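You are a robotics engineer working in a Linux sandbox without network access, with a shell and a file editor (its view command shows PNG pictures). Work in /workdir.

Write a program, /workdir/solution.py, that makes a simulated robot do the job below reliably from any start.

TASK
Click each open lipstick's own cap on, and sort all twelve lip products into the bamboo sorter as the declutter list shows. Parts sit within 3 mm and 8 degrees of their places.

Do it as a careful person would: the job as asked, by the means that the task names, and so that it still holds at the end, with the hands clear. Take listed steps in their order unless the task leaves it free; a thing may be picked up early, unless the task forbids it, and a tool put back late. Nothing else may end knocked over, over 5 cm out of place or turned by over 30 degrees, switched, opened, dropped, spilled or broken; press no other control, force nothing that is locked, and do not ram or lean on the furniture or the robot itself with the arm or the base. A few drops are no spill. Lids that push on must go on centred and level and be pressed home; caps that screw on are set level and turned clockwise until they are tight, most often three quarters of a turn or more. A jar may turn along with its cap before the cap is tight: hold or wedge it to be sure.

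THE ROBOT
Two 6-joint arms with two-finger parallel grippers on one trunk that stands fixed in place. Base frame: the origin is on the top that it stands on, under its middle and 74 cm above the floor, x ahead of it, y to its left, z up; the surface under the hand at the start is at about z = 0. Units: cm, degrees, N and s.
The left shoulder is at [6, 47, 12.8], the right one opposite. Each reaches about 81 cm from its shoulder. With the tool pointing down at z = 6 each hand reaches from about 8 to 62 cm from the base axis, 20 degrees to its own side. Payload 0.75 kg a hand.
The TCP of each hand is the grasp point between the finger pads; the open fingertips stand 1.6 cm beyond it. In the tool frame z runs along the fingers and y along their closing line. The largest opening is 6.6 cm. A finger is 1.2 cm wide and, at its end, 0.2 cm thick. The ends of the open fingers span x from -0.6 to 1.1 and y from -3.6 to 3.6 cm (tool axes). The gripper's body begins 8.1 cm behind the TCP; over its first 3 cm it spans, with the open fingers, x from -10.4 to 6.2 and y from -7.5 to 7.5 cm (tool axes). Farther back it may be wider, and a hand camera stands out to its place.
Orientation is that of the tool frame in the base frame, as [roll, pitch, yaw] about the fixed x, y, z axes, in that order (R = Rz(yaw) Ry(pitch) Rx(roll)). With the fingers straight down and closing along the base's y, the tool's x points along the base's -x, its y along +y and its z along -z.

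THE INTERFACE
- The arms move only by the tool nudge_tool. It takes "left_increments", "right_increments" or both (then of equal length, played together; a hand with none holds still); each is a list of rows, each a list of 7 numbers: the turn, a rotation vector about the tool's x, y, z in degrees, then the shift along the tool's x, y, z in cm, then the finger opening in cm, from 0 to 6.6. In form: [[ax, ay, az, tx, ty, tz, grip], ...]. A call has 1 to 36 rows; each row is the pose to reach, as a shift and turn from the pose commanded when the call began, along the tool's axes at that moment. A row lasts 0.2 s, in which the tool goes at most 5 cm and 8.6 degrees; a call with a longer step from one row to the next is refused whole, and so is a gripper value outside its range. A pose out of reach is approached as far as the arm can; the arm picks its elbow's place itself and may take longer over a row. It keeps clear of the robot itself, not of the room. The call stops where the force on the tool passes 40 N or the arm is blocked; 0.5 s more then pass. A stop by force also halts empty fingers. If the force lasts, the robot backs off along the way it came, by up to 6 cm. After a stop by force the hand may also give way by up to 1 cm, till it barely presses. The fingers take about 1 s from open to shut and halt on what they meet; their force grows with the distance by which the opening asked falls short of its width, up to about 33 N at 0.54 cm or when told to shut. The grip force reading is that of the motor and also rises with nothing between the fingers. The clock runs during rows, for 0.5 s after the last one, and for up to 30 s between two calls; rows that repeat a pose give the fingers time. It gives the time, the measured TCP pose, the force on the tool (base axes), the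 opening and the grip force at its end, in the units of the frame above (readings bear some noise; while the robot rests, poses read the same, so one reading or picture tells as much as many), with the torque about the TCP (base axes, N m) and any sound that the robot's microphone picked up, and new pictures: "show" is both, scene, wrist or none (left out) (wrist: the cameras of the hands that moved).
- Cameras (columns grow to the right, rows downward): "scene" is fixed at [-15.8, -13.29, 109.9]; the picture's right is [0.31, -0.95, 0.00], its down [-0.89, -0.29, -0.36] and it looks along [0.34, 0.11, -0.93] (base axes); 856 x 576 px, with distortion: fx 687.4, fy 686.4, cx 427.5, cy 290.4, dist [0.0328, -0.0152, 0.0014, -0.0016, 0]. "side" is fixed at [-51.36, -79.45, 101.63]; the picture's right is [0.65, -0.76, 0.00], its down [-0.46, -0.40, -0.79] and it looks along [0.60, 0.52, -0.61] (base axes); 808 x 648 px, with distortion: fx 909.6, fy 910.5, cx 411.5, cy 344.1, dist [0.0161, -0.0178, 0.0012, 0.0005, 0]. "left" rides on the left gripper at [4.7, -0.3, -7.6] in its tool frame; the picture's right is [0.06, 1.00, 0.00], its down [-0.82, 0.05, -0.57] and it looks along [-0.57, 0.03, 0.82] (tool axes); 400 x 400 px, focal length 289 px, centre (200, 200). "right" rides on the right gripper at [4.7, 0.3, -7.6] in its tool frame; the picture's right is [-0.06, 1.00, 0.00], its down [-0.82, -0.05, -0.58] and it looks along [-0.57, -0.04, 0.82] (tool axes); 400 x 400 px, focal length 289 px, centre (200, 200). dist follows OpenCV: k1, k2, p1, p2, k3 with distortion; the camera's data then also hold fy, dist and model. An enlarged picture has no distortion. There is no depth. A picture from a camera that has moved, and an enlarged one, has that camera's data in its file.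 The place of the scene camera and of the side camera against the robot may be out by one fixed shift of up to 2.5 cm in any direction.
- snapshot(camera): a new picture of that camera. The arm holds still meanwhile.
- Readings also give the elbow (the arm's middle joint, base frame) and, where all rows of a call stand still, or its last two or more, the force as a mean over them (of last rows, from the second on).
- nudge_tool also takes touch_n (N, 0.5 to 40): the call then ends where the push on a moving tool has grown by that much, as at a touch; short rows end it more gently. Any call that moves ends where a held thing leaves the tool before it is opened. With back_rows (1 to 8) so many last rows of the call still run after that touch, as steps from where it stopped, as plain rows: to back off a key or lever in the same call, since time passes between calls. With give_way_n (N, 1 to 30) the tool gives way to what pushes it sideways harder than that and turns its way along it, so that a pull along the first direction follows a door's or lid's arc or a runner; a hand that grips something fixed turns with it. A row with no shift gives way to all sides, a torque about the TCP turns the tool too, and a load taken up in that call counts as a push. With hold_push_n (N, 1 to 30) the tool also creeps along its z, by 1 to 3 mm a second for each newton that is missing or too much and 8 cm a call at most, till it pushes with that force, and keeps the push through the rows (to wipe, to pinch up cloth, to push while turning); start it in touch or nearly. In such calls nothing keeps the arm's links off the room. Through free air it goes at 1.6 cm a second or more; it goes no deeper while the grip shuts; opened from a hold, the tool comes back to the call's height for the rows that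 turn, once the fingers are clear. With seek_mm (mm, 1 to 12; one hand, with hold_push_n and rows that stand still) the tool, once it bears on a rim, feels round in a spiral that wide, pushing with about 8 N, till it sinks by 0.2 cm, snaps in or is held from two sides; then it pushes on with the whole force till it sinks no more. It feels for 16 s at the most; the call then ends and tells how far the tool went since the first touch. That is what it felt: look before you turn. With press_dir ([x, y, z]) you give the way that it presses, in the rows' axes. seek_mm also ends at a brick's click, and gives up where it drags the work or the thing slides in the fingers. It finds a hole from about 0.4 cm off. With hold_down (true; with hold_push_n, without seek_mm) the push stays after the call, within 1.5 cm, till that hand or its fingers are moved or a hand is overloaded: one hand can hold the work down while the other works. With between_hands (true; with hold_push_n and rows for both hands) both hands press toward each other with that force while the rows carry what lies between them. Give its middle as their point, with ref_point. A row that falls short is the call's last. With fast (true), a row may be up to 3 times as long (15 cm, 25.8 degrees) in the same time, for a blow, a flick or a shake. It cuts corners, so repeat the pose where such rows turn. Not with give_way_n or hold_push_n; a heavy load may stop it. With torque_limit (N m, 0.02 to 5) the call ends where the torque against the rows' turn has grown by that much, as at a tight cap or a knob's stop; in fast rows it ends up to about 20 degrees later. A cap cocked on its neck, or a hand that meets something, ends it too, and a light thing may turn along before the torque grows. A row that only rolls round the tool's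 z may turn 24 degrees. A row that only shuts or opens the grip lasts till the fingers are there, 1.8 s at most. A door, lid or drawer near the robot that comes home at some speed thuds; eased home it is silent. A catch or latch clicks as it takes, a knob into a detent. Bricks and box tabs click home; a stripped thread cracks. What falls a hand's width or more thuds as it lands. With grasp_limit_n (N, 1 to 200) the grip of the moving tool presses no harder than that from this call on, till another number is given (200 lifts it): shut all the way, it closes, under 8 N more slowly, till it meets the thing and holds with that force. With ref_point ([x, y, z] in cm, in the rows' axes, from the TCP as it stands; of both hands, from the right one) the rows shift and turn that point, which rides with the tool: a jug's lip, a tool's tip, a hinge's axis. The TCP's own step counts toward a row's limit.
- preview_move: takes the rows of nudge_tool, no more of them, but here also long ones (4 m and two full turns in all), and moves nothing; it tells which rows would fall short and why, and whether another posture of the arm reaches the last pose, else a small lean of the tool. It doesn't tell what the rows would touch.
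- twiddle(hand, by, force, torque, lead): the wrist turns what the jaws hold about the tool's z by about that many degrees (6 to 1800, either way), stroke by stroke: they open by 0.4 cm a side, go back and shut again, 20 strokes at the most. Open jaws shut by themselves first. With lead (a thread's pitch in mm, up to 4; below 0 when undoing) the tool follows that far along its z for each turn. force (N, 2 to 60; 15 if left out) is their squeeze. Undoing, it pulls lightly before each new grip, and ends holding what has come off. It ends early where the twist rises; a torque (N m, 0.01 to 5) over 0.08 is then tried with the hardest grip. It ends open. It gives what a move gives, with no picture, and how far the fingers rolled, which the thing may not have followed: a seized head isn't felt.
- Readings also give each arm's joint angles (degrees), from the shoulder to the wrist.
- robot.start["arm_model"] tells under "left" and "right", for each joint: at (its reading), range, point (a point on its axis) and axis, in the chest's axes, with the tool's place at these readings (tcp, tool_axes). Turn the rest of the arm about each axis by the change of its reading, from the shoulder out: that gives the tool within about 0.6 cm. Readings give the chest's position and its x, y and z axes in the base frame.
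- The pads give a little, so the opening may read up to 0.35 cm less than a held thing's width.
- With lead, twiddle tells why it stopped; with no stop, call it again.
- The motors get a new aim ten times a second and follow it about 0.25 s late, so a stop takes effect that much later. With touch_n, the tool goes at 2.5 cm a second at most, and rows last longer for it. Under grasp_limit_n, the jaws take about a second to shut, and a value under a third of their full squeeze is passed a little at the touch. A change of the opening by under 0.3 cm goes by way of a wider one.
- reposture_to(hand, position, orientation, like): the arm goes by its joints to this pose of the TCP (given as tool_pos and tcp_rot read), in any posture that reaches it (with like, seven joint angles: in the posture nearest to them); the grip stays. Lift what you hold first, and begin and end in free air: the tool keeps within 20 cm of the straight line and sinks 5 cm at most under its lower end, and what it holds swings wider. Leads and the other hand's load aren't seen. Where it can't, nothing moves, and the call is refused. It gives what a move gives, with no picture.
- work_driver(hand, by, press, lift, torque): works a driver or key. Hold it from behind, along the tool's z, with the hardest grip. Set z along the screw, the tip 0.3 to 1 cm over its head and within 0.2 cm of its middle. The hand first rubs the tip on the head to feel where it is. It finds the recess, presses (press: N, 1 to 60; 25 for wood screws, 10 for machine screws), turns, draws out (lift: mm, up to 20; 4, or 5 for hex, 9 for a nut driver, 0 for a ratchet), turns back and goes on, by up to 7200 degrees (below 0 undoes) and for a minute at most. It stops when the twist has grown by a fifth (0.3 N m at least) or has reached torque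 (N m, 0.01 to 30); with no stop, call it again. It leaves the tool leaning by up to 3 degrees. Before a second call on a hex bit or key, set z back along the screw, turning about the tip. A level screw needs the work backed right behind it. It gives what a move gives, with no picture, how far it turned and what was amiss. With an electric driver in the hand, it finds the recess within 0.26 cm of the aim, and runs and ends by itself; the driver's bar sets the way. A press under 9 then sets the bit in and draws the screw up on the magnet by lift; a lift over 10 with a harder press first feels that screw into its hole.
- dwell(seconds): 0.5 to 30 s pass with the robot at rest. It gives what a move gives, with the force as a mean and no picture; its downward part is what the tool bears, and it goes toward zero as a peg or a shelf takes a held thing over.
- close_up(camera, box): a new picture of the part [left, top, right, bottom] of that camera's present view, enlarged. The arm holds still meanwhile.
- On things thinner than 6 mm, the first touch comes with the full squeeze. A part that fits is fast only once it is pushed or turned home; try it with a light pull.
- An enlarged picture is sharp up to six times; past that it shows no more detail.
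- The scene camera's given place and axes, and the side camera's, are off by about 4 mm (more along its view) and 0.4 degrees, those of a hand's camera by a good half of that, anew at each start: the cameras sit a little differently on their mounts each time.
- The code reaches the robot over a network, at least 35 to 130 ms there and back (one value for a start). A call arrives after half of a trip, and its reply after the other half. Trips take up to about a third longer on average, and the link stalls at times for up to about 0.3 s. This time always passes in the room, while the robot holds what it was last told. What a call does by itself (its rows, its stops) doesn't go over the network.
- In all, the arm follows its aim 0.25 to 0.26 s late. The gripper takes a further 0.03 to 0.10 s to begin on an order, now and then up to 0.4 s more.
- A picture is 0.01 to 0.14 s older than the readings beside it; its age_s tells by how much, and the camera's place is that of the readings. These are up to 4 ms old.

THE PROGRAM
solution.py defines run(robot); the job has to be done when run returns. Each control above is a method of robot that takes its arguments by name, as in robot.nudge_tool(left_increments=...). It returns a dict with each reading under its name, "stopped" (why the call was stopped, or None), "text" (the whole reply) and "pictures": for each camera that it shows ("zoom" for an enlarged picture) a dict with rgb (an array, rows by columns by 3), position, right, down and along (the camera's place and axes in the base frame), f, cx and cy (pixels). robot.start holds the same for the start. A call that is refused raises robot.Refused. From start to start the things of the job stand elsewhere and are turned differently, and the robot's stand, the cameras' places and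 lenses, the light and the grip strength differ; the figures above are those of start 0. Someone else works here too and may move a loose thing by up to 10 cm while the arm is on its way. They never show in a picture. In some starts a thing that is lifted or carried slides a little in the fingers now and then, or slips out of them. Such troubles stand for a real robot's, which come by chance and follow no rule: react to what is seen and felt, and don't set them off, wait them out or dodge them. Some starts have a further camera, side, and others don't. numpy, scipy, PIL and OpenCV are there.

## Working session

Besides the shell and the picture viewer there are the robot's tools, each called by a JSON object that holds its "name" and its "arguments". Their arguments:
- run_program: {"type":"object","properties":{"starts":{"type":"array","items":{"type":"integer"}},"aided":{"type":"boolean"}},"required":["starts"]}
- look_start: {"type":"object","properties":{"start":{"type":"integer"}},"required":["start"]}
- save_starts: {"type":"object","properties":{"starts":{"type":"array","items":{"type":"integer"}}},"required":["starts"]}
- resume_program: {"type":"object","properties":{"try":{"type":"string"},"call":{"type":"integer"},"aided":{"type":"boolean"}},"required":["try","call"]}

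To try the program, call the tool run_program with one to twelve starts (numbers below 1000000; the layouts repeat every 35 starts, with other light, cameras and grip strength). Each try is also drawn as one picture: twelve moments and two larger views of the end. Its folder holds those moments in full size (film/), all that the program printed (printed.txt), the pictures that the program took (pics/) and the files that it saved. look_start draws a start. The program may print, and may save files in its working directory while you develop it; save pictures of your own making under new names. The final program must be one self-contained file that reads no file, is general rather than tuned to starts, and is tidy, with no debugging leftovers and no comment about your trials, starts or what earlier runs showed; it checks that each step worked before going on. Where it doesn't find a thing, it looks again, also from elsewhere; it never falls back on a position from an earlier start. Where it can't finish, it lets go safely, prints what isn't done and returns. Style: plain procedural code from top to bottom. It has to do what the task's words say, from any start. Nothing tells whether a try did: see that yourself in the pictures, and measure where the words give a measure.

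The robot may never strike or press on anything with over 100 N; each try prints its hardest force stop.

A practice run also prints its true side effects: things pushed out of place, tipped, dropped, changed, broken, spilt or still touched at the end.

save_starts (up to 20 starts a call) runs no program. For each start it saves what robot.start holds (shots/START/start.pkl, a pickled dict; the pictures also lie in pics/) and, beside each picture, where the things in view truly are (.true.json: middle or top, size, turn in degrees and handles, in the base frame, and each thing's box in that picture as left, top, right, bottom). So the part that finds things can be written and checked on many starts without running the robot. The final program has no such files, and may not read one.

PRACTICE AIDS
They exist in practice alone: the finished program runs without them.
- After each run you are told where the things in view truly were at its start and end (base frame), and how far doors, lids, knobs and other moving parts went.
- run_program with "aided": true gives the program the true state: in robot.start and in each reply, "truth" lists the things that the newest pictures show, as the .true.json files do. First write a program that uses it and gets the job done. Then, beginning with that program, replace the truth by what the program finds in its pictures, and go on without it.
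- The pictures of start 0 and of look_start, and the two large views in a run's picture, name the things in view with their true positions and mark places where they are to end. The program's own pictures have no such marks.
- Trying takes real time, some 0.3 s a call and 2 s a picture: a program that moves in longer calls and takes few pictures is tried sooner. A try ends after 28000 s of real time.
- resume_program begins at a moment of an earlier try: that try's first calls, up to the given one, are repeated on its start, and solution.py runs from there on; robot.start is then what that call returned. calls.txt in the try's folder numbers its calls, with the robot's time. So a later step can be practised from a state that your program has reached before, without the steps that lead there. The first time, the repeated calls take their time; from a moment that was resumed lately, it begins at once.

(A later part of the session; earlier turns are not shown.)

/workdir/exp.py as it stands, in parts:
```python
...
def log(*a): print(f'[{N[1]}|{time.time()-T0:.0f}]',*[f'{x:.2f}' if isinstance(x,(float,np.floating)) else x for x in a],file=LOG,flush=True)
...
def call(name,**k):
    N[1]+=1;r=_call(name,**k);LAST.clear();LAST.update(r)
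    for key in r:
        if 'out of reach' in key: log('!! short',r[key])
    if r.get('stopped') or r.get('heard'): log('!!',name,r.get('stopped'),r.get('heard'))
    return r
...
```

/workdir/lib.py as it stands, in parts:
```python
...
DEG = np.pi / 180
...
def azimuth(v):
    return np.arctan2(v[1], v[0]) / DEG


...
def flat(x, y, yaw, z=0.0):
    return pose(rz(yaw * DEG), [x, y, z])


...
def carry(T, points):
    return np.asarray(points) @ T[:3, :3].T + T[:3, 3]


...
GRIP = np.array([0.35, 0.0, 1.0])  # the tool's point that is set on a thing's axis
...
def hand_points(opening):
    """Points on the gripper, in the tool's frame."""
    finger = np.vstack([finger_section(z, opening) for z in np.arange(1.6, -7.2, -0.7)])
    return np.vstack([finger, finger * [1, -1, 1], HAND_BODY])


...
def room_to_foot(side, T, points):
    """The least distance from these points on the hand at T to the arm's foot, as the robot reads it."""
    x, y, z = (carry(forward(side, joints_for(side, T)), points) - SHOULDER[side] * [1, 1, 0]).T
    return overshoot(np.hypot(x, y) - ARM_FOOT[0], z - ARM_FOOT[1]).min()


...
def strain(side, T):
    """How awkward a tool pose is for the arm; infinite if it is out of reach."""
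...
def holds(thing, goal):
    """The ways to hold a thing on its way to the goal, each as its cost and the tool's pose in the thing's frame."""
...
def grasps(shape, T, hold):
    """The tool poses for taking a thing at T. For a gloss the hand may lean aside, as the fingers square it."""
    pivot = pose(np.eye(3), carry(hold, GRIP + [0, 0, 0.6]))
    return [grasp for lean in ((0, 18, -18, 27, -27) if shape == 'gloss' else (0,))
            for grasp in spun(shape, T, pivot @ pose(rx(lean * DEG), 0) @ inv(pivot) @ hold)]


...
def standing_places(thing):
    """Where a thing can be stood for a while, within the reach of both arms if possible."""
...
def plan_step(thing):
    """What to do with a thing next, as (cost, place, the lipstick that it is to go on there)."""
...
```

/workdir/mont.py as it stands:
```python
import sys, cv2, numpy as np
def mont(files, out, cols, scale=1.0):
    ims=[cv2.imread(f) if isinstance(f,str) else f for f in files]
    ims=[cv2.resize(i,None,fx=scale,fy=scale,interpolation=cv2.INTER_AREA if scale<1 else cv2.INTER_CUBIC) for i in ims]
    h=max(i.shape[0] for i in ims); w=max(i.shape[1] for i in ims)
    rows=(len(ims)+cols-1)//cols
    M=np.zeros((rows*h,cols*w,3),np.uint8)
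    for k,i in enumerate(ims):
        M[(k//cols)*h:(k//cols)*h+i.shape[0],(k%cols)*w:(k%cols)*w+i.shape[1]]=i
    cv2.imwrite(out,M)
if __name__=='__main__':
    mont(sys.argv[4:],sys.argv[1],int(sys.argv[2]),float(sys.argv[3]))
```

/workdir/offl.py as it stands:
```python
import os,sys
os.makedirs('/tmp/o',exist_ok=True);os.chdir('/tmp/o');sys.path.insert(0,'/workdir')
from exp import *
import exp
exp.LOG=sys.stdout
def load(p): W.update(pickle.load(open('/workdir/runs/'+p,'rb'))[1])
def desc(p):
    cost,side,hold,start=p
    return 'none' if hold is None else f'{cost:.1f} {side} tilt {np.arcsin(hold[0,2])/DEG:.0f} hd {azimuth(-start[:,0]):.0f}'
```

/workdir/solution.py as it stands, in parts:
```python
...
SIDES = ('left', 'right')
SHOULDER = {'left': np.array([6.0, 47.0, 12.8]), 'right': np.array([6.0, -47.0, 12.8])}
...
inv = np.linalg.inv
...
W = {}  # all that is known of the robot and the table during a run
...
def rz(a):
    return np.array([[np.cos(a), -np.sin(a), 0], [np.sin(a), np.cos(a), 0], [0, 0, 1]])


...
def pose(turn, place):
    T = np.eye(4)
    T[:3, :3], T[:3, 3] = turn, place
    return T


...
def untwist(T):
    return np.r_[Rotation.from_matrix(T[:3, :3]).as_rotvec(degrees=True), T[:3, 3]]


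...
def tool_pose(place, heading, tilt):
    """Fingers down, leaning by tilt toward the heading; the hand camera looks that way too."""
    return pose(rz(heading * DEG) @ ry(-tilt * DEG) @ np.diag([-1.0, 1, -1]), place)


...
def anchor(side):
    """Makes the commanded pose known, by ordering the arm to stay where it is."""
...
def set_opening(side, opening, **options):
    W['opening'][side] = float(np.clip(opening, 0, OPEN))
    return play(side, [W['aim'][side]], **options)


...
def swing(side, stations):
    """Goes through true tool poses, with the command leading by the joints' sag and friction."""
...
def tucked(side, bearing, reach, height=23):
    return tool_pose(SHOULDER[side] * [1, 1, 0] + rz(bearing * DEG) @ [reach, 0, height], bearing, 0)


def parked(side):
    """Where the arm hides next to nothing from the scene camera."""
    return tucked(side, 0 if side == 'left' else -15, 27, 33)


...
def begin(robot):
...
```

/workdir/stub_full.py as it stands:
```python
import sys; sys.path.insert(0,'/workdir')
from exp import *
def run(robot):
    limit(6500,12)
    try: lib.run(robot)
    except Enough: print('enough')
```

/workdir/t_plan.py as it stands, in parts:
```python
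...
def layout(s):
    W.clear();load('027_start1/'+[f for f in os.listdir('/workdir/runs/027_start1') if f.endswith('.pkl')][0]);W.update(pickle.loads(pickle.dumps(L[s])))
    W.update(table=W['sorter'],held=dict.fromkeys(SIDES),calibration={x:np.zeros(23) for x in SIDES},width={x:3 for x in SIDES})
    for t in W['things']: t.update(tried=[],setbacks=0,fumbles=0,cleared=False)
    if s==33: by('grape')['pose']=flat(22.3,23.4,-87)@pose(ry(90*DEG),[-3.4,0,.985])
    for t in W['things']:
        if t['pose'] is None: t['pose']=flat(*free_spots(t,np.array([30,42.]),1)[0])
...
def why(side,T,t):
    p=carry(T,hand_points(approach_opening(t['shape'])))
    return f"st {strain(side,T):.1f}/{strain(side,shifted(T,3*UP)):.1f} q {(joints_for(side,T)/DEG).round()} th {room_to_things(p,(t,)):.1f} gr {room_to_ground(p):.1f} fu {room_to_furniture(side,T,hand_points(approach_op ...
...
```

View /workdir/v/a.png

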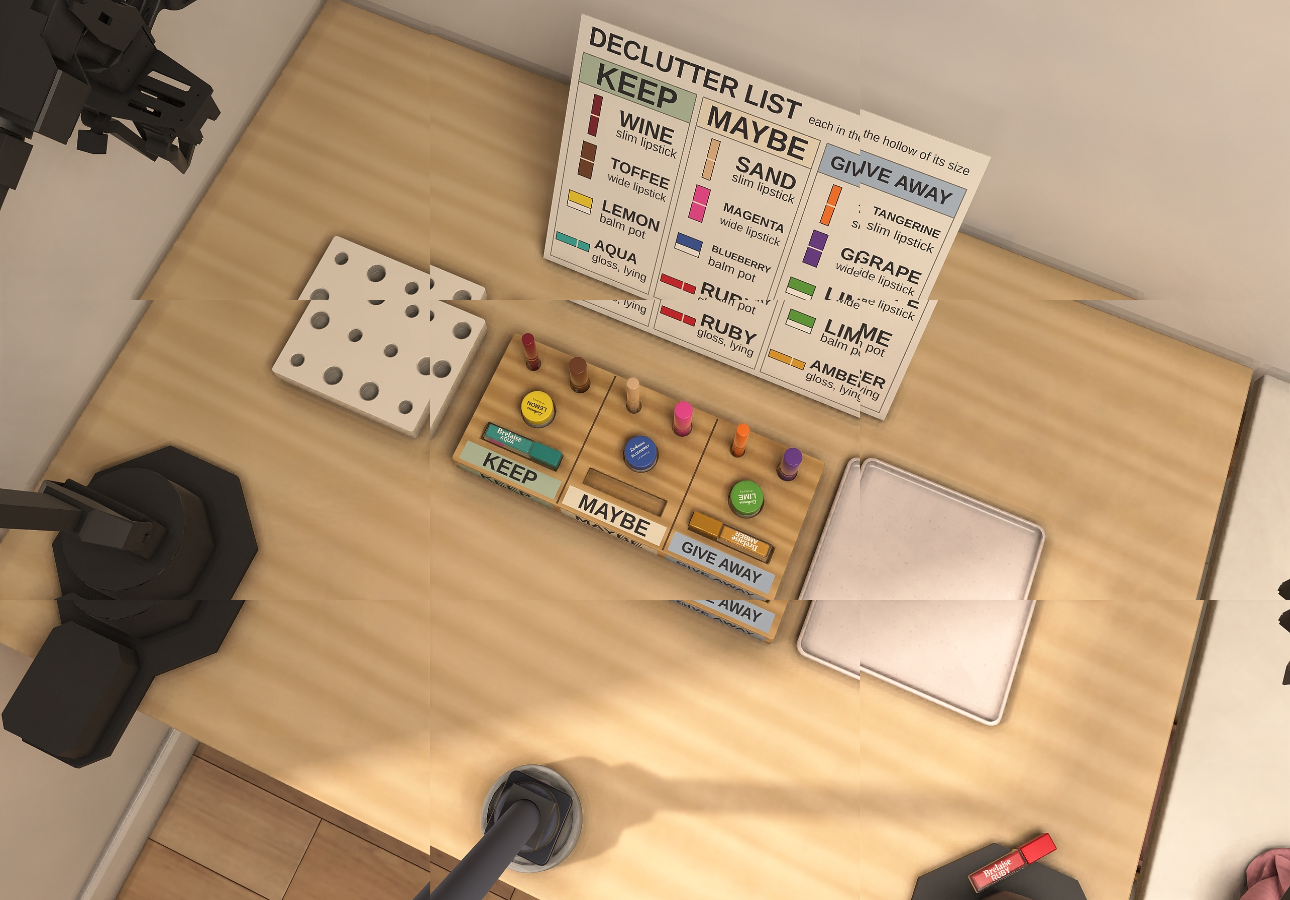

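```bash
cd /workdir && ls *.py | tr '\n' ' '; grep -l preview_move *.py; export OMP_NUM_THREADS=1 OPENBLAS_NUM_THREADS=1; cat > t_base.py <<'E'
from t_plan import *
layout(14)
t=by('ruby');t['pose']=flat(15.1,-44.7,-41)
print(plan_step(t)[0])
goal=standing_places(t)[0]
for c,h in holds(t,goal):
    g=carry(h,GRIP)
    if g[0]<3: continue
    for T in grasps('gloss',t['pose'],h):
        if strain('right',T)<np.inf:
            print(g,round(np.arcsin(h[0,2])/DEG),round(np.arcsin(T[2,1])/DEG),round(azimuth(-T[:,0])),why('right',T,t),'foot %.1f'%room_to_foot('right',T,hand_points(2.8)))
E
python3 t_base.py 2>&1 | sort -t' ' -k1,1 | awk '{print}' | grep -v "foot -[2-9]" | head -60
```

```text
an1.py an2.py base.py chk.py dev.py dm.py ed.py exp.py final.py fit1.py lib.py m1.py m2.py m3.py m4.py mkfinal.py mklay.py mont.py offl.py p.py plot.py prep.py prep2.py solution.py stub_full.py stub_look.py t2.py t3.py t5.py t_a.py t_ah.py t_cal.py t_col.py t_col2.py t_col3.py t_dr.py t_find.py t_find2.py t_find3.py t_fix.py t_fix2.py t_gv.py t_gz.py t_h.py t_held.py t_id.py t_mem.py t_nf.py t_plan.py t_prof.py t_rd.py t_rd2.py t_ring.py t_sw.py t_z.py tab.py v1.py wrap.py final.py
lib.py
solution.py
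[3.3  0.   1.21] -12 -18 -45 st 5.8/5.8 q [  6. -11. 151.  -4.  62.  51.] th 9.0 gr -0.0 fu -0.4 cr inf foot -0.4
[3.3  0.   1.21] -12 -27 -47 st 12.4/12.4 q [ 11.  -5. 147.  -7.  66.  59.] th 9.0 gr -0.3 fu 0.1 cr inf foot 0.1
[3.3  0.   1.21] -12 0 -41 st 0.4/0.4 q [-11. -22. 157.   7.  56.  25.] th 9.0 gr -0.4 fu -1.4 cr inf foot -1.4
[3.3  0.   1.21] 12 -18 -37 st 6.5/6.4 q [ 31. -21. 159. -20.  58.  83.] th 9.0 gr -0.1 fu -1.7 cr inf foot -1.7
[3.3  0.   1.21] 12 -27 -35 st 12.7/12.7 q [ 34. -12. 154. -21.  62.  86.] th 9.0 gr -0.3 fu -1.4 cr inf foot -1.4
[3.3  0.   1.28] 22 -27 -31 st 13.0/12.9 q [ 45. -12. 157. -27.  63.  99.] th 9.0 gr -0.2 fu -1.8 cr inf foot -1.8
[3.3  0.   1.29] -24 -18 -49 st 5.7/5.7 q [ -3.  -4. 146.   2.  67.  41.] th 9.0 gr -0.0 fu -0.0 cr inf foot -0.0
[3.3  0.   1.29] -24 -27 -52 st 12.3/12.3 q [  2.   1. 143.  -1.  71.  50.] th 9.0 gr -0.3 fu 0.1 cr inf foot 0.1
[3.3  0.   1.29] -24 0 -41 st 0.0/0.0 q [-17. -11. 152.  11.  62.  17.] th 9.0 gr -0.4 fu -0.6 cr inf foot -0.6
[3.3  0.   1.29] -24 18 -33 st 5.8/5.8 q [-36. -12. 155.  21.  62. -13.] th 9.0 gr -0.7 fu -1.1 cr inf foot -1.1
[3.3  0.   1.29] -24 27 -30 st 12.5/12.4 q [-45.  -9. 156.  26.  63. -28.] th 9.0 gr -0.8 fu -1.3 cr inf foot -1.3
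[3.3  0.   1.61] -12 -18 -45 st 5.8/5.8 q [  6. -12. 150.  -4.  63.  51.] th 9.0 gr 0.4 fu -0.4 cr inf foot -0.4
[3.3  0.   1.61] -12 -27 -47 st 12.4/12.4 q [ 11.  -5. 147.  -7.  67.  59.] th 9.0 gr 0.1 fu 0.1 cr inf foot 0.1
[3.3  0.   1.61] -12 0 -41 st 0.4/0.4 q [-11. -23. 157.   7.  57.  26.] th 9.0 gr -0.0 fu -1.4 cr inf foot -1.4
[3.3  0.   1.61] 12 -18 -37 st 6.5/6.4 q [ 31. -22. 158. -20.  59.  83.] th 9.0 gr 0.3 fu -1.6 cr inf foot -1.6
[3.3  0.   1.61] 12 -27 -35 st 12.7/12.7 q [ 34. -13. 154. -21.  63.  86.] th 9.0 gr 0.1 fu -1.1 cr inf foot -1.1
[3.3  0.   1.68] 22 -27 -31 st 13.0/12.9 q [ 45. -13. 157. -27.  64.  99.] th 9.0 gr 0.2 fu -1.6 cr inf foot -1.6
[3.3  0.   1.69] -24 -18 -49 st 5.7/5.7 q [ -3.  -5. 146.   2.  68.  41.] th 9.0 gr 0.3 fu -0.0 cr inf foot -0.0
[3.3  0.   1.69] -24 -27 -52 st 12.3/12.3 q [  2.   1. 143.  -1.  72.  50.] th 9.0 gr 0.1 fu 0.1 cr inf foot 0.1
[3.3  0.   1.69] -24 0 -41 st 0.0/0.0 q [-17. -12. 151.  11.  64.  17.] th 9.0 gr -0.1 fu -0.5 cr inf foot -0.5
[3.3  0.   1.69] -24 18 -33 st 5.8/5.8 q [-36. -13. 155.  21.  63. -12.] th 9.0 gr -0.4 fu -1.1 cr inf foot -1.1
[3.3  0.   1.69] -24 27 -30 st 12.5/12.4 q [-45. -10. 156.  25.  65. -27.] th 9.0 gr -0.6 fu -1.3 cr inf foot -1.3
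[3.3 0.  1.1] 0 -18 -41 st 6.0/6.0 q [ 17. -17. 155. -11.  58.  65.] th 9.0 gr -0.1 fu -1.2 cr inf foot -1.2
[3.3 0.  1.1] 0 -27 -41 st 12.5/12.5 q [ 22.  -9. 151. -13.  63.  72.] th 9.0 gr -0.3 fu -0.6 cr inf foot -0.6
[3.3 0.  1.5] 0 -18 -41 st 6.0/6.0 q [ 17. -18. 155. -11.  59.  65.] th 9.0 gr 0.3 fu -1.0 cr inf foot -1.0
[3.3 0.  1.5] 0 -27 -41 st 12.5/12.5 q [ 22. -10. 151. -13.  64.  71.] th 9.0 gr 0.1 fu -0.6 cr inf foot -0.6
inf
```

```bash
cd /workdir && cat > stub_probe.py <<'E'
import sys; sys.path.insert(0,'/workdir')
from exp import *
import re
def run(robot):
    begin(robot)
    for side in SIDES:
        anchor(side); swing(side,[parked(side)])
    side='right'
    first=True
    for opening in (0.0,2.8):
      set_opening(side,opening)
      for bearing in (0,22,45,68,90):
        swing(side,[tucked(side,bearing,22,16)])
        for z in ((1.0,3.0,6.0,8.0) if bearing in (0,45) else (1.0,)):
          out=[]
          for tilt,hd in ((-12,0),(-24,0),(-36,0),(-48,0),(-24,45),(-36,45)):
            rs=np.r_[18,np.arange(14,5.4,-.25)]
            rows=[]
            for r in rs:
                T=tool_pose(SHOULDER[side]*[1,1,0]+rz(bearing*DEG)@[r,0,z],bearing+hd,tilt)@pose(np.eye(3),[-.35,0,-1.6])
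                rows.append([*untwist(inv(W['aim'][side])@T).tolist(),opening])
            rep=lib.call('preview_move',right_increments=rows)
            if first: print(rep['text']);first=False
            s=rep.get(side+' hand would fall short','')
            m=re.search(r'\d+',s)
            out.append(f"{tilt}/{hd}: {rs[int(m.group())-1] if m else None}")
            log(opening,bearing,z,tilt,hd,s)
          print(opening,bearing,z,'  '.join(out))
E
cp stub_probe.py solution.py
```

```text
(no output)
```

{"name": "run_program", "arguments": {"starts": [2114], "aided": true}}

```text
start 2114: the program ran to its end; ended at 48 s after 148 calls; force stops 0; side effects: none; picture: runs/050_start2114/film.png
truly, at the start (base frame, cm): slim wine lipstick middle [40.6, 33.4, 4.8], turned -90.0 degrees; slim sand lipstick middle [40.6, 42.6, 4.8], turned -90.0 degrees; slim tangerine lipstick middle [35.4, 38.0, 4.8], turned -90.0 degrees; toffee lipstick middle [46.5, 7.0, 3.4], turned 164.0 degrees; magenta lipstick middle [20.4, 16.9, 3.4], turned -127.0 degrees; grape lipstick middle [20.8, 1.3, 3.4], turned 32.0 degrees; lemon balm pot middle [48.2, -45.4, 1.2], turned -36.0 degrees; blueberry balm pot middle [24.2, -25.8, 1.2], turned -75.0 degrees; lime balm pot middle [39.4, -31.1, 1.6], turned 113.0 degrees; square aqua gloss middle [58.4, -29.1, 0.9], turned -81.0 degrees; square ruby gloss middle [22.8, -40.6, 0.9], turned -40.0 degrees; square amber gloss middle [18.5, -18.9, 0.9], turned 5.0 degrees; slim wine lipstick cap middle [45.8, 45.7, 2.1], turned -108.0 degrees; slim sand lipstick cap middle [27.1, 35.8, 2.1], turned -161.0 degrees; slim tangerine lipstick cap middle [37.3, 47.3, 2.1], turned -43.0 degrees; toffee lipstick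 cap middle [49.9, 27.7, 1.9], turned -30.0 degrees
truly, at the end (base frame, cm): slim wine lipstick middle [40.6, 33.4, 4.8], turned -90.0 degrees; slim sand lipstick middle [40.6, 42.6, 4.8], turned -90.0 degrees; slim tangerine lipstick middle [35.4, 38.0, 4.8], turned -90.0 degrees; toffee lipstick middle [46.5, 7.0, 3.4], turned 164.0 degrees; magenta lipstick middle [20.4, 16.9, 3.4], turned -127.0 degrees; grape lipstick middle [20.8, 1.3, 3.4], turned 32.0 degrees; lemon balm pot middle [48.2, -45.4, 1.2], turned -36.0 degrees; blueberry balm pot middle [24.2, -25.8, 1.2], turned -75.0 degrees; lime balm pot middle [39.4, -31.1, 1.6], turned 113.0 degrees; square aqua gloss middle [58.4, -29.1, 0.9], turned -81.0 degrees; square ruby gloss middle [22.8, -40.6, 0.9], turned -40.0 degrees; square amber gloss middle [18.5, -18.9, 0.9], turned 5.0 degrees; slim wine lipstick cap middle [45.8, 45.7, 2.1], turned -108.0 degrees; slim sand lipstick cap middle [27.1, 35.8, 2.1], turned -161.0 degrees; slim tangerine lipstick cap middle [37.3, 47.3, 2.1], turned -43.0 degrees; toffee lipstick cap middle [49.9, 27.7, 1.9], turned -30.0 degrees
right hand would fall short: row 11, 12, 13, 14, 15, 16, 17, 18, 19, 20, 21, 22, 23, 24, 25, 26, 27, 28, 29, 30, 31, 32, 33, 34, 35, 36 (row 11: the arm would meet the robot's body; short by 0.4 cm and 0.0 degrees; no clear posture reaches the last pose from here)
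0.0 0 1.0 -12/0: 11.75  -24/0: 10.5  -36/0: 10.0  -48/0: 9.5  -24/45: 12.0  -36/45: 11.0
0.0 0 3.0 -12/0: 11.25  -24/0: 10.75  -36/0: 10.75  -48/0: 10.75  -24/45: 11.75  -36/45: 11.0
0.0 0 6.0 -12/0: 11.0  -24/0: 11.0  -36/0: 10.75  -48/0: 10.75  -24/45: 11.0  -36/45: 10.75
0.0 0 8.0 -12/0: 11.0  -24/0: 11.0  -36/0: 10.75  -48/0: 10.75  -24/45: 11.0  -36/45: 10.75
0.0 22 1.0 -12/0: 12.25  -24/0: 11.25  -36/0: 10.75  -48/0: 10.25  -24/45: 12.75  -36/45: 11.75
0.0 45 1.0 -12/0: 12.25  -24/0: 11.25  -36/0: 10.75  -48/0: 10.25  -24/45: 12.25  -36/45: 11.25
0.0 45 3.0 -12/0: 11.75  -24/0: 11.75  -36/0: 11.75  -48/0: 11.75  -24/45: 11.75  -36/45: 11.75
0.0 45 6.0 -12/0: 11.75  -24/0: 11.75  -36/0: 11.75  -48/0: 11.75  -24/45: 11.75  -36/45: 11.75
0.0 45 8.0 -12/0: 11.75  -24/0: 11.75  -36/0: 11.75  -48/0: 11.5  -24/45: 11.75  -36/45: 11.75
0.0 68 1.0 -12/0: 11.75  -24/0: 10.5  -36/0: 10.0  -48/0: 9.25  -24/45: 11.25  -36/45: 10.25
0.0 90 1.0 -12/0: 11.75  -24/0: 10.5  -36/0: 10.25  -48/0: 9.5  -24/45: 12.25  -36/45: 11.25
2.8 0 1.0 -12/0: 11.75  -24/0: 10.75  -36/0: 10.25  -48/0: 9.75  -24/45: 13.0  -36/45: 12.0
2.8 0 3.0 -12/0: 11.25  -24/0: 11.25  -36/0: 11.25  -48/0: 11.25  -24/45: 12.75  -36/45: 12.0
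2.8 0 6.0 -12/0: 11.25  -24/0: 11.25  -36/0: 11.25  -48/0: 11.25  -24/45: 12.25  -36/45: 12.0
2.8 0 8.0 -12/0: 11.25  -24/0: 11.25  -36/0: 11.25  -48/0: 11.25  -24/45: 11.75  -36/45: 11.75
2.8 22 1.0 -12/0: 12.25  -24/0: 11.25  -36/0: 10.75  -48/0: 10.0  -24/45: 13.5  -36/45: 12.5
2.8 45 1.0 -12/0: 12.25  -24/0: 11.25  -36/0: 10.75  -48/0: 10.0  -24/45: 12.75  -36/45: 12.0
2.8 45 3.0 -12/0: 11.75  -24/0: 11.75  -36/0: 11.75  -48/0: 11.75  -24/45: 12.5  -36/45: 12.5
2.8 45 6.0 -12/0: 11.75  -24/0: 11.75  -36/0: 11.75  -48/0: 11.75  -24/45: 12.75  -36/45: 12.5
2.8 45 8.0 -12/0: 11.75  -24/0: 11.75  -36/0: 11.75  -48/0: 11.5  -24/45: 12.75  -36/45: 12.5
2.8 68 1.0 -12/0: 11.5  -24/0: 10.5  -36/0: 10.0  -48/0: 9.5  -24/45: 12.25  -36/45: 11.25
2.8 90 1.0 -12/0: 11.75  -24/0: 10.75  -36/0: 10.25  -48/0: 9.5  -24/45: 13.25  -36/45: 12.0
```

```bash
cd /workdir && cp final.py solution.py; head -c 3000 runs/050*/log.txt
```

```text
[7|15] 0.00 0 1.00 -12 0 row 11, 12, 13, 14, 15, 16, 17, 18, 19, 20, 21, 22, 23, 24, 25, 26, 27, 28, 29, 30, 31, 32, 33, 34, 35, 36 (row 11: the arm would meet the robot's body; short by 0.4 cm and 0.0 degrees; no clear posture reaches the last pose from here)
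[8|16] 0.00 0 1.00 -24 0 row 16, 17, 18, 19, 20, 21, 22, 23, 24, 25, 26, 27, 28, 29, 30, 31, 32, 33, 34, 35, 36 (row 16: the arm would meet the robot's body; short by 0.5 cm and 0.0 degrees; no clear posture reaches the last pose from here)
[9|17] 0.00 0 1.00 -36 0 row 18, 19, 20, 21, 22, 23, 24, 25, 26, 27, 28, 29, 30, 31, 32, 33, 34, 35, 36 (row 18: the arm would meet the robot's body; short by 0.5 cm and 0.0 degrees; no clear posture reaches the last pose from here)
[10|18] 0.00 0 1.00 -48 0 row 20, 21, 22, 23, 24, 25, 26, 27, 28, 29, 30, 31, 32, 33, 34, 35, 36 (row 20: the arm would meet the robot's body; short by 0.4 cm and 0.0 degrees; no clear posture reaches the last pose from here)
[11|20] 0.00 0 1.00 -24 45 row 10, 11, 12, 13, 14, 15, 16, 17, 18, 19, 20, 21, 22, 23, 24, 25, 26, 27, 28, 29, 30, 31, 32, 33, 34, 35, 36 (row 10: the arm would meet the robot's body; short by 0.4 cm and 0.0 degrees; no clear posture reaches the last pose from here)
[12|20] 0.00 0 1.00 -36 45 row 14, 15, 16, 17, 18, 19, 20, 21, 22, 23, 24, 25, 26, 27, 28, 29, 30, 31, 32, 33, 34, 35, 36 (row 14: the arm would meet the robot's body; short by 0.5 cm and 0.0 degrees; no clear posture reaches the last pose from here)
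[13|21] 0.00 0 3.00 -12 0 row 13, 14, 15, 16, 17, 18, 19, 20, 21, 22, 23, 24, 25, 26, 27, 28, 29, 30, 31, 32, 33, 34, 35, 36 (row 13: the arm would meet the robot's body; short by 0.4 cm and 0.0 degrees; no clear posture reaches the last pose from here)
[14|22] 0.00 0 3.00 -24 0 row 15, 16, 17, 18, 19, 20, 21, 22, 23, 24, 25, 26, 27, 28, 29, 30, 31, 32, 33, 34, 35, 36 (row 15: the arm would meet the robot's body; short by 0.5 cm and 0.0 degrees; no clear posture reaches the last pose from here)
[15|22] 0.00 0 3.00 -36 0 row 15, 16, 17, 18, 19, 20, 21, 22, 23, 24, 25, 26, 27, 28, 29, 30, 31, 32, 33, 34, 35, 36 (row 15: the arm would meet the robot's body; short by 0.5 cm and 0.0 degrees; no clear posture reaches the last pose from here)
[16|23] 0.00 0 3.00 -48 0 row 15, 16, 17, 18, 19, 20, 21, 22, 23, 24, 25, 26, 27, 28, 29, 30, 31, 32, 33, 34, 35, 36 (row 15: the arm would meet the robot's body; short by 0.4 cm and 0.0 degrees; no clear posture reaches the last pose from here)
[17|24] 0.00 0 3.00 -24 45 row 11, 12, 13, 14, 15, 16, 17, 18, 19, 20, 21, 22, 23, 24, 25, 26, 27, 28, 29, 30, 31, 32, 33, 34, 35, 36 (row 11: the arm would meet the robot's body; short by 0.4 cm and 0.0 degrees; no clear posture reaches the last pose from here)
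[18|25] 0.00 0 3.00 -36 45 row 14, 15, 16, 17, 18, 19, 20, 21, 22, 23, 24, 25, 26, 27, 28, 29, 30, 31, 32, 33, 34, 35, 36 (row 14: the arm would meet the robot's body; short by 0.4 cm and 0.0 degrees; no clear posture reaches the last pose from here)
[19|25] 0.00 0 
```

```bash
cd /workdir && df -h . | tail -1; du -sh runs | tail -1; free -m | head -2; cp stub_full.py solution.py
```

```text
/dev/vda        252G  7.1G   75G   9% /
5.2G	runs
               total        used        free      shared  buff/cache   available
Mem:            3984         344        3563          13         320        3640
```

{"name": "run_program", "arguments": {"starts": [2115,2120,2122,2123]}}

```text
start 2115: the program ran to its end; ended at 947 s after 691 calls; force stops 0; side effects: none; picture: runs/051_start2115/film.png
truly, at the start (base frame, cm): slim wine lipstick middle [35.6, 28.4, 4.8], turned -90.0 degrees; slim sand lipstick middle [35.6, 37.6, 4.8], turned -90.0 degrees; slim tangerine lipstick middle [30.4, 33.0, 4.8], turned -90.0 degrees; toffee lipstick middle [28.7, 47.9, 3.4], turned -116.0 degrees; magenta lipstick middle [42.8, 26.3, 3.4], turned 53.0 degrees; grape lipstick middle [15.8, 28.1, 3.4], turned 124.0 degrees; lemon balm pot middle [36.7, -29.1, 1.6], turned 30.0 degrees; blueberry balm pot middle [17.9, -36.8, 1.2], turned 95.0 degrees; lime balm pot middle [41.3, -51.9, 1.2], turned -83.0 degrees; square aqua gloss middle [46.4, -27.6, 0.9], turned 30.0 degrees; square ruby gloss middle [17.0, -25.5, 0.9], turned 28.0 degrees; square amber gloss middle [32.4, -53.4, 0.9], turned -168.0 degrees; slim wine lipstick cap middle [30.6, 20.1, 2.1], turned 19.0 degrees; slim sand lipstick cap middle [17.7, 35.5, 2.1], turned -4.0 degrees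; slim tangerine lipstick cap middle [33.6, 46.9, 2.1], turned 136.0 degrees; toffee lipstick cap middle [42.0, 5.5, 1.9], turned -51.0 degrees
truly, at the end (base frame, cm): slim sand lipstick middle [35.1, 1.2, 4.9], turned -119.0 degrees; slim tangerine lipstick middle [35.0, -11.6, 4.9], turned -95.0 degrees; toffee lipstick middle [35.0, 8.1, 4.2], turned -111.0 degrees; magenta lipstick middle [35.0, -4.8, 4.2], turned 35.0 degrees; grape lipstick middle [35.0, -17.5, 4.2], turned -1.0 degrees; lemon balm pot middle [30.1, 11.1, 3.3], turned 23.0 degrees; blueberry balm pot middle [30.1, -1.8, 3.3], turned 101.0 degrees; lime balm pot middle [30.0, -14.6, 3.3], turned -53.0 degrees; square aqua gloss middle [25.7, 11.4, 3.5], turned 90.0 degrees; square ruby gloss middle [25.6, -1.8, 3.2], turned 90.0 degrees; square amber gloss middle [25.6, -14.5, 3.2], turned -90.0 degrees; slim wine lipstick cap middle [35.0, 14.0, 7.5], turned 49.0 degrees; slim sand lipstick cap middle [35.1, 1.2, 7.5], turned 124.0 degrees; slim tangerine lipstick cap middle [35.0, -11.6, 7.5], turned 131.0 degrees; toffee lipstick cap middle [35.0, 8.1, 6.2], turned 15.0 degrees; magenta lipstick cap middle [35.0, -4.8, 6.2], turned -147.0 degrees
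All six caps are on and all twelve products are in the sorter.

start 2120: the program ran to its end; ended at 981 s after 719 calls; force stops 0; side effects: none; picture: runs/051_start2120/film.png
truly, at the start (base frame, cm): slim wine lipstick middle [37.0, 28.8, 4.8], turned -87.0 degrees; slim sand lipstick middle [36.5, 38.0, 4.8], turned -87.0 degrees; slim tangerine lipstick middle [31.6, 33.1, 4.8], turned -87.0 degrees; toffee lipstick middle [11.6, 14.4, 3.4], turned 126.0 degrees; magenta lipstick middle [46.6, 31.5, 3.4], turned 176.0 degrees; grape lipstick middle [20.1, 34.9, 3.4], turned 3.0 degrees; lemon balm pot middle [57.5, -37.1, 1.2], turned 114.0 degrees; blueberry balm pot middle [16.8, -23.4, 1.2], turned 152.0 degrees; lime balm pot middle [32.0, -45.2, 1.6], turned -91.0 degrees; square aqua gloss middle [37.7, -42.2, 1.3], turned -97.0 degrees; square ruby gloss middle [38.4, -31.5, 1.3], turned 104.0 degrees; square amber gloss middle [25.1, -40.5, 1.3], turned 82.0 degrees; slim wine lipstick cap middle [20.0, 22.5, 2.1], turned 57.0 degrees; slim sand lipstick cap middle [42.2, 42.6, 2.1], turned 3.0 degrees; slim tangerine lipstick cap middle [41.7, 18.1, 2.1], turned -54.0 degrees; toffee lipstick cap middle [16.9, -0.1, 1.9], turned 128.0 degrees
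truly, at the end (base frame, cm): slim wine lipstick middle [35.1, 14.0, 4.9], turned -109.0 degrees; slim sand lipstick middle [35.0, 1.2, 4.9], turned -120.0 degrees; slim tangerine lipstick middle [35.0, -11.6, 4.9], turned -95.0 degrees; toffee lipstick middle [35.0, 8.0, 4.2], turned 157.0 degrees; magenta lipstick middle [35.0, -4.8, 4.2], turned 146.0 degrees; grape lipstick middle [35.0, -17.5, 4.2], turned 34.0 degrees; lemon balm pot middle [30.0, 11.0, 3.3], turned 96.0 degrees; blueberry balm pot middle [30.0, -1.8, 3.3], turned 133.0 degrees; lime balm pot middle [30.0, -14.5, 3.3], turned -49.0 degrees; square aqua gloss middle [25.6, 10.9, 3.2], turned -90.0 degrees; square ruby gloss middle [25.7, -1.7, 3.2], turned 90.0 degrees; square amber gloss middle [25.6, -14.4, 3.2], turned -90.0 degrees; slim wine lipstick cap middle [35.1, 14.0, 7.5], turned 61.0 degrees; slim sand lipstick cap middle [35.0, 1.2, 7.5], turned -39.0 degrees; slim tangerine lipstick cap middle [35.0, -11.6, 7.5], turned -35.0 degrees; toffee lipstick cap middle [35.0, 8.0, 6.2], turned 147.0 degrees
Setback: the KEEP gloss cannot be brought to its place as it is held
All six caps are on and all twelve products are in the sorter.

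start 2122: the program ran to its end; ended at 1011 s after 753 calls; force stops 0; side effects: none; picture: runs/051_start2122/film.png
truly, at the start (base frame, cm): slim wine lipstick middle [39.9, 32.6, 4.8], turned -88.0 degrees; slim sand lipstick middle [39.6, 41.8, 4.8], turned -88.0 degrees; slim tangerine lipstick middle [34.5, 37.1, 4.8], turned -88.0 degrees; toffee lipstick middle [46.3, 14.1, 3.4], turned -5.0 degrees; magenta lipstick middle [49.6, 50.6, 3.4], turned 77.0 degrees; grape lipstick middle [27.5, 47.7, 3.4], turned 110.0 degrees; lemon balm pot middle [58.3, -44.1, 1.2], turned 116.0 degrees; blueberry balm pot middle [33.4, -49.6, 1.2], turned 127.0 degrees; lime balm pot middle [22.9, -48.0, 1.2], turned 116.0 degrees; square aqua gloss middle [42.9, -23.9, 1.3], turned 49.0 degrees; square ruby gloss middle [18.9, -34.9, 0.9], turned -178.0 degrees; square amber gloss middle [32.3, -26.6, 1.3], turned -87.0 degrees; slim wine lipstick cap middle [46.9, 26.2, 2.1], turned 115.0 degrees; slim sand lipstick cap middle [19.4, 6.6, 2.1], turned 25.0 degrees; slim tangerine lipstick cap middle [20.0, 18.4, 2.1], turned 176.0 degrees; toffee lipstick cap middle [50.4, 32.0, 1.9], turned -128.0 degrees
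truly, at the end (base frame, cm): slim wine lipstick middle [40.0, 19.1, 4.9], turned -107.0 degrees; slim sand lipstick middle [40.0, 6.2, 4.9], turned -131.0 degrees; slim tangerine lipstick middle [40.0, -6.6, 4.9], turned -130.0 degrees; toffee lipstick middle [40.0, 13.0, 4.2], turned -23.0 degrees; magenta lipstick middle [40.0, 0.2, 4.2], turned 22.0 degrees; grape lipstick middle [40.0, -12.6, 4.2], turned 7.0 degrees; lemon balm pot middle [35.1, 16.0, 3.3], turned -177.0 degrees; blueberry balm pot middle [35.0, 3.3, 3.3], turned 168.0 degrees; lime balm pot middle [35.0, -9.5, 3.3], turned 147.0 degrees; square aqua gloss middle [30.6, 16.0, 3.2], turned 90.0 degrees; square ruby gloss middle [30.7, 3.1, 3.2], turned -90.0 degrees; square amber gloss middle [30.7, -9.6, 3.2], turned -90.0 degrees; slim wine lipstick cap middle [40.0, 19.1, 7.5], turned 135.0 degrees; slim sand lipstick cap middle [40.0, 6.2, 7.5], turned 45.0 degrees; slim tangerine lipstick cap middle [40.0, -6.6, 7.5], turned 172.0 degrees; toffee lipstick cap middle [40.0, 13.0, 6.2], turned -171.0 degrees
Setback: the MAYBE slim lipstick's cap is not where it was
Setback: the MAYBE slim lipstick's cap is not where it was
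Setback: the KEEP balm pot is not where it was
All six caps are on and all twelve products are in the sorter.

start 2123: the program ran to its end; ended at 890 s after 665 calls; force stops 0; side effects: none; picture: runs/051_start2123/film.png
truly, at the start (base frame, cm): slim wine lipstick middle [40.6, 28.4, 4.8], turned -90.0 degrees; slim sand lipstick middle [40.6, 37.6, 4.8], turned -90.0 degrees; slim tangerine lipstick middle [35.4, 33.0, 4.8], turned -90.0 degrees; toffee lipstick middle [52.9, 25.6, 3.4], turned 148.0 degrees; magenta lipstick middle [23.0, 32.7, 3.4], turned 17.0 degrees; grape lipstick middle [46.9, 21.2, 3.4], turned 12.0 degrees; lemon balm pot middle [37.2, -55.6, 1.2], turned -1.0 degrees; blueberry balm pot middle [58.3, -34.7, 1.2], turned 46.0 degrees; lime balm pot middle [49.5, -32.0, 1.2], turned -76.0 degrees; square aqua gloss middle [36.5, -32.5, 1.3], turned 42.0 degrees; square ruby gloss middle [16.4, -29.8, 0.9], turned 109.0 degrees; square amber gloss middle [22.4, -25.9, 0.9], turned -76.0 degrees; slim wine lipstick cap middle [48.7, 32.2, 2.1], turned -111.0 degrees; slim sand lipstick cap middle [23.2, 14.5, 2.1], turned 148.0 degrees; slim tangerine lipstick cap middle [44.2, 28.5, 2.1], turned -167.0 degrees; toffee lipstick cap middle [47.1, 5.8, 1.9], turned -49.0 degrees
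truly, at the end (base frame, cm): slim wine lipstick middle [40.1, 14.0, 4.9], turned -108.0 degrees; slim sand lipstick middle [40.1, 1.2, 4.9], turned -133.0 degrees; slim tangerine lipstick middle [40.0, -11.5, 4.9], turned -109.0 degrees; toffee lipstick middle [40.1, 8.0, 4.2], turned 106.0 degrees; magenta lipstick middle [40.0, -4.8, 4.2], turned 83.0 degrees; grape lipstick middle [39.9, -17.6, 4.2], turned -42.0 degrees; lemon balm pot middle [35.1, 11.1, 3.3], turned 65.0 degrees; blueberry balm pot middle [35.0, -1.7, 3.3], turned 76.0 degrees; lime balm pot middle [35.1, -14.6, 3.3], turned -46.0 degrees; square aqua gloss middle [30.7, 11.0, 3.2], turned 90.0 degrees; square ruby gloss middle [30.6, -1.7, 3.2], turned 91.0 degrees; square amber gloss middle [30.6, -14.5, 3.2], turned -89.0 degrees; slim wine lipstick cap middle [40.1, 14.0, 7.5], turned -129.0 degrees; slim sand lipstick cap middle [40.1, 1.2, 7.5], turned 117.0 degrees; slim tangerine lipstick cap middle [40.0, -11.5, 7.5], turned 151.0 degrees; toffee lipstick cap middle [40.1, 8.0, 6.2], turned -54.0 degrees
Setback: stopped in row 1 (right hand): the held thing left the tool; the commanded pose is now the measured one
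All six caps are on and all twelve products are in the sorter.
```

```bash
cd /workdir && cp final.py solution.py; cat sb.sh lg.sh
```

```text
#!/bin/bash
# sb.sh RUN START [before] [after]: log context of setbacks
grep -v "fixture\|rather\|calibration" runs/$(printf %03d $1)_start$2/log.txt | cut -c1-135 | grep -B${3:-6} -A${4:-3} setback
#!/bin/bash
# lg.sh RUN START FROM TO : log lines
awk -F'[][|]' -v a=$3 -v b=$4 '$2>=a && $2<=b' runs/$(printf %03d $1)_start$2/log.txt | grep -v "fixture\|checked\|found" | cut -c1-150
```

```bash
cd /workdir && grep -n "plan" runs/051_start2115/log.txt | cut -c1-140; cat dm.py
```

```text
33:[86|302] == plan wineC 0.08 left tilt 0.00 heading -84.00 [30.56 19.76  4.3 ] -> [35.52 28.4   5.28]
57:[115|364] == plan toffeeC 1.15 left tilt 0.00 heading -120.00 [41.76  5.18  3.9 ] -> [28.61 47.97  3.6 ]
80:[143|421] == plan sandC 2.34 left tilt 22.00 heading -180.00 [17.68 35.53  4.54] -> [35.47 37.69  5.28]
104:[174|496] == plan magentaC 0.04 left tilt 0.00 heading -12.00 [40.49 43.48  3.9 ] -> [42.73 26.29  3.6 ]
129:[204|556] == plan tangerineC 0.39 left tilt 0.00 heading -36.00 [33.81 46.74  4.3 ] -> [30.26 33.06  5.28]
153:[239|623] == plan grapeC 3.11 left tilt 22.00 heading 96.00 [25.34 43.27  4.14] -> [15.75 28.16  3.6 ]
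176:[267|702] == plan aqua 1.98 right tilt 22.00 heading 30.01 [ 45.62 -28.07   2.74] -> [25.56 11.    2.35]
194:[294|775] == plan ruby 0.14 right tilt 0.00 heading 28.44 [ 16.65 -25.74   2.5 ] -> [25.56 -1.8   2.35]
212:[317|824] == plan amber 0.07 right tilt 0.00 heading 11.95 [ 31.97 -53.71   2.5 ] -> [ 25.56 -14.6    2.35]
230:[342|884] == plan lemon 2.83 right tilt 22.00 heading 36.00 [ 36.6  -29.27   3.59] -> [30.06 11.    2.1 ]
250:[375|952] == plan blueberry 0.61 right tilt 0.00 heading 36.00 [ 18.14 -36.65   2.95] -> [30.06 -1.8   2.1 ]
270:[403|999] == plan lime 0.04 right tilt 0.00 heading -0.00 [ 41.61 -52.07   2.95] -> [ 30.06 -14.6    2.1 ]
290:[429|1063] == plan toffee 0.31 left tilt 0.00 heading -60.00 [28.77 47.54  6.9 ] -> [34.96  8.    0.8 ]
311:[455|1129] == plan magenta 1.42 left tilt 22.00 heading -36.00 [42.75 26.18  7.14] -> [34.96 -4.8   0.8 ]
334:[485|1201] == plan grape 1.44 left tilt -12.00 heading -60.00 [15.95 27.71  6.92] -> [15.5 -0.5  0. ]
350:[505|1249] == plan grape 0.01 right tilt 0.00 heading 84.00 [15.46 -0.24  6.9 ] -> [ 34.96 -17.6    0.8 ]
385:[549|1348] == plan wine 0.00 left tilt 0.00 heading -35.99 [35.87 28.15  8.7 ] -> [34.96 14.    0.8 ]
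406:[577|1397] == plan sand 0.59 left tilt 12.00 heading -23.99 [35.67 37.47  8.86] -> [34.96  1.2   0.8 ]
427:[606|1455] == plan tangerine 3.52 left tilt 30.00 heading -59.99 [30.27 33.16  8.96] -> [ 34.96 -11.6    0.8 ]
459:[649|1531] == plan tangerine 0.01 right tilt 0.00 heading 53.31 [ 35.32 -11.91   8.83] -> [ 34.96 -11.6    0.8 ]
import sys,glob,cv2
from mont import mont
# dm.py RUN START n n-m ...   (or several groups separated by /)
fs=[]
for g in ' '.join(sys.argv[1:]).split(' / '):
    a=g.split();r=f'runs/{int(a[0]):03d}_start{a[1]}';al=sorted(glob.glob(r+'/d/[0-9]*.jpg'))
    for x in a[2:]:
        lo,hi=(x.split('-')*2)[:2];fs+=[f for f in al if int(lo)<=int(f[-8:-4])<=int(hi)]
print(len(fs));mont(fs[:20],'v/a.png',5,1)
```

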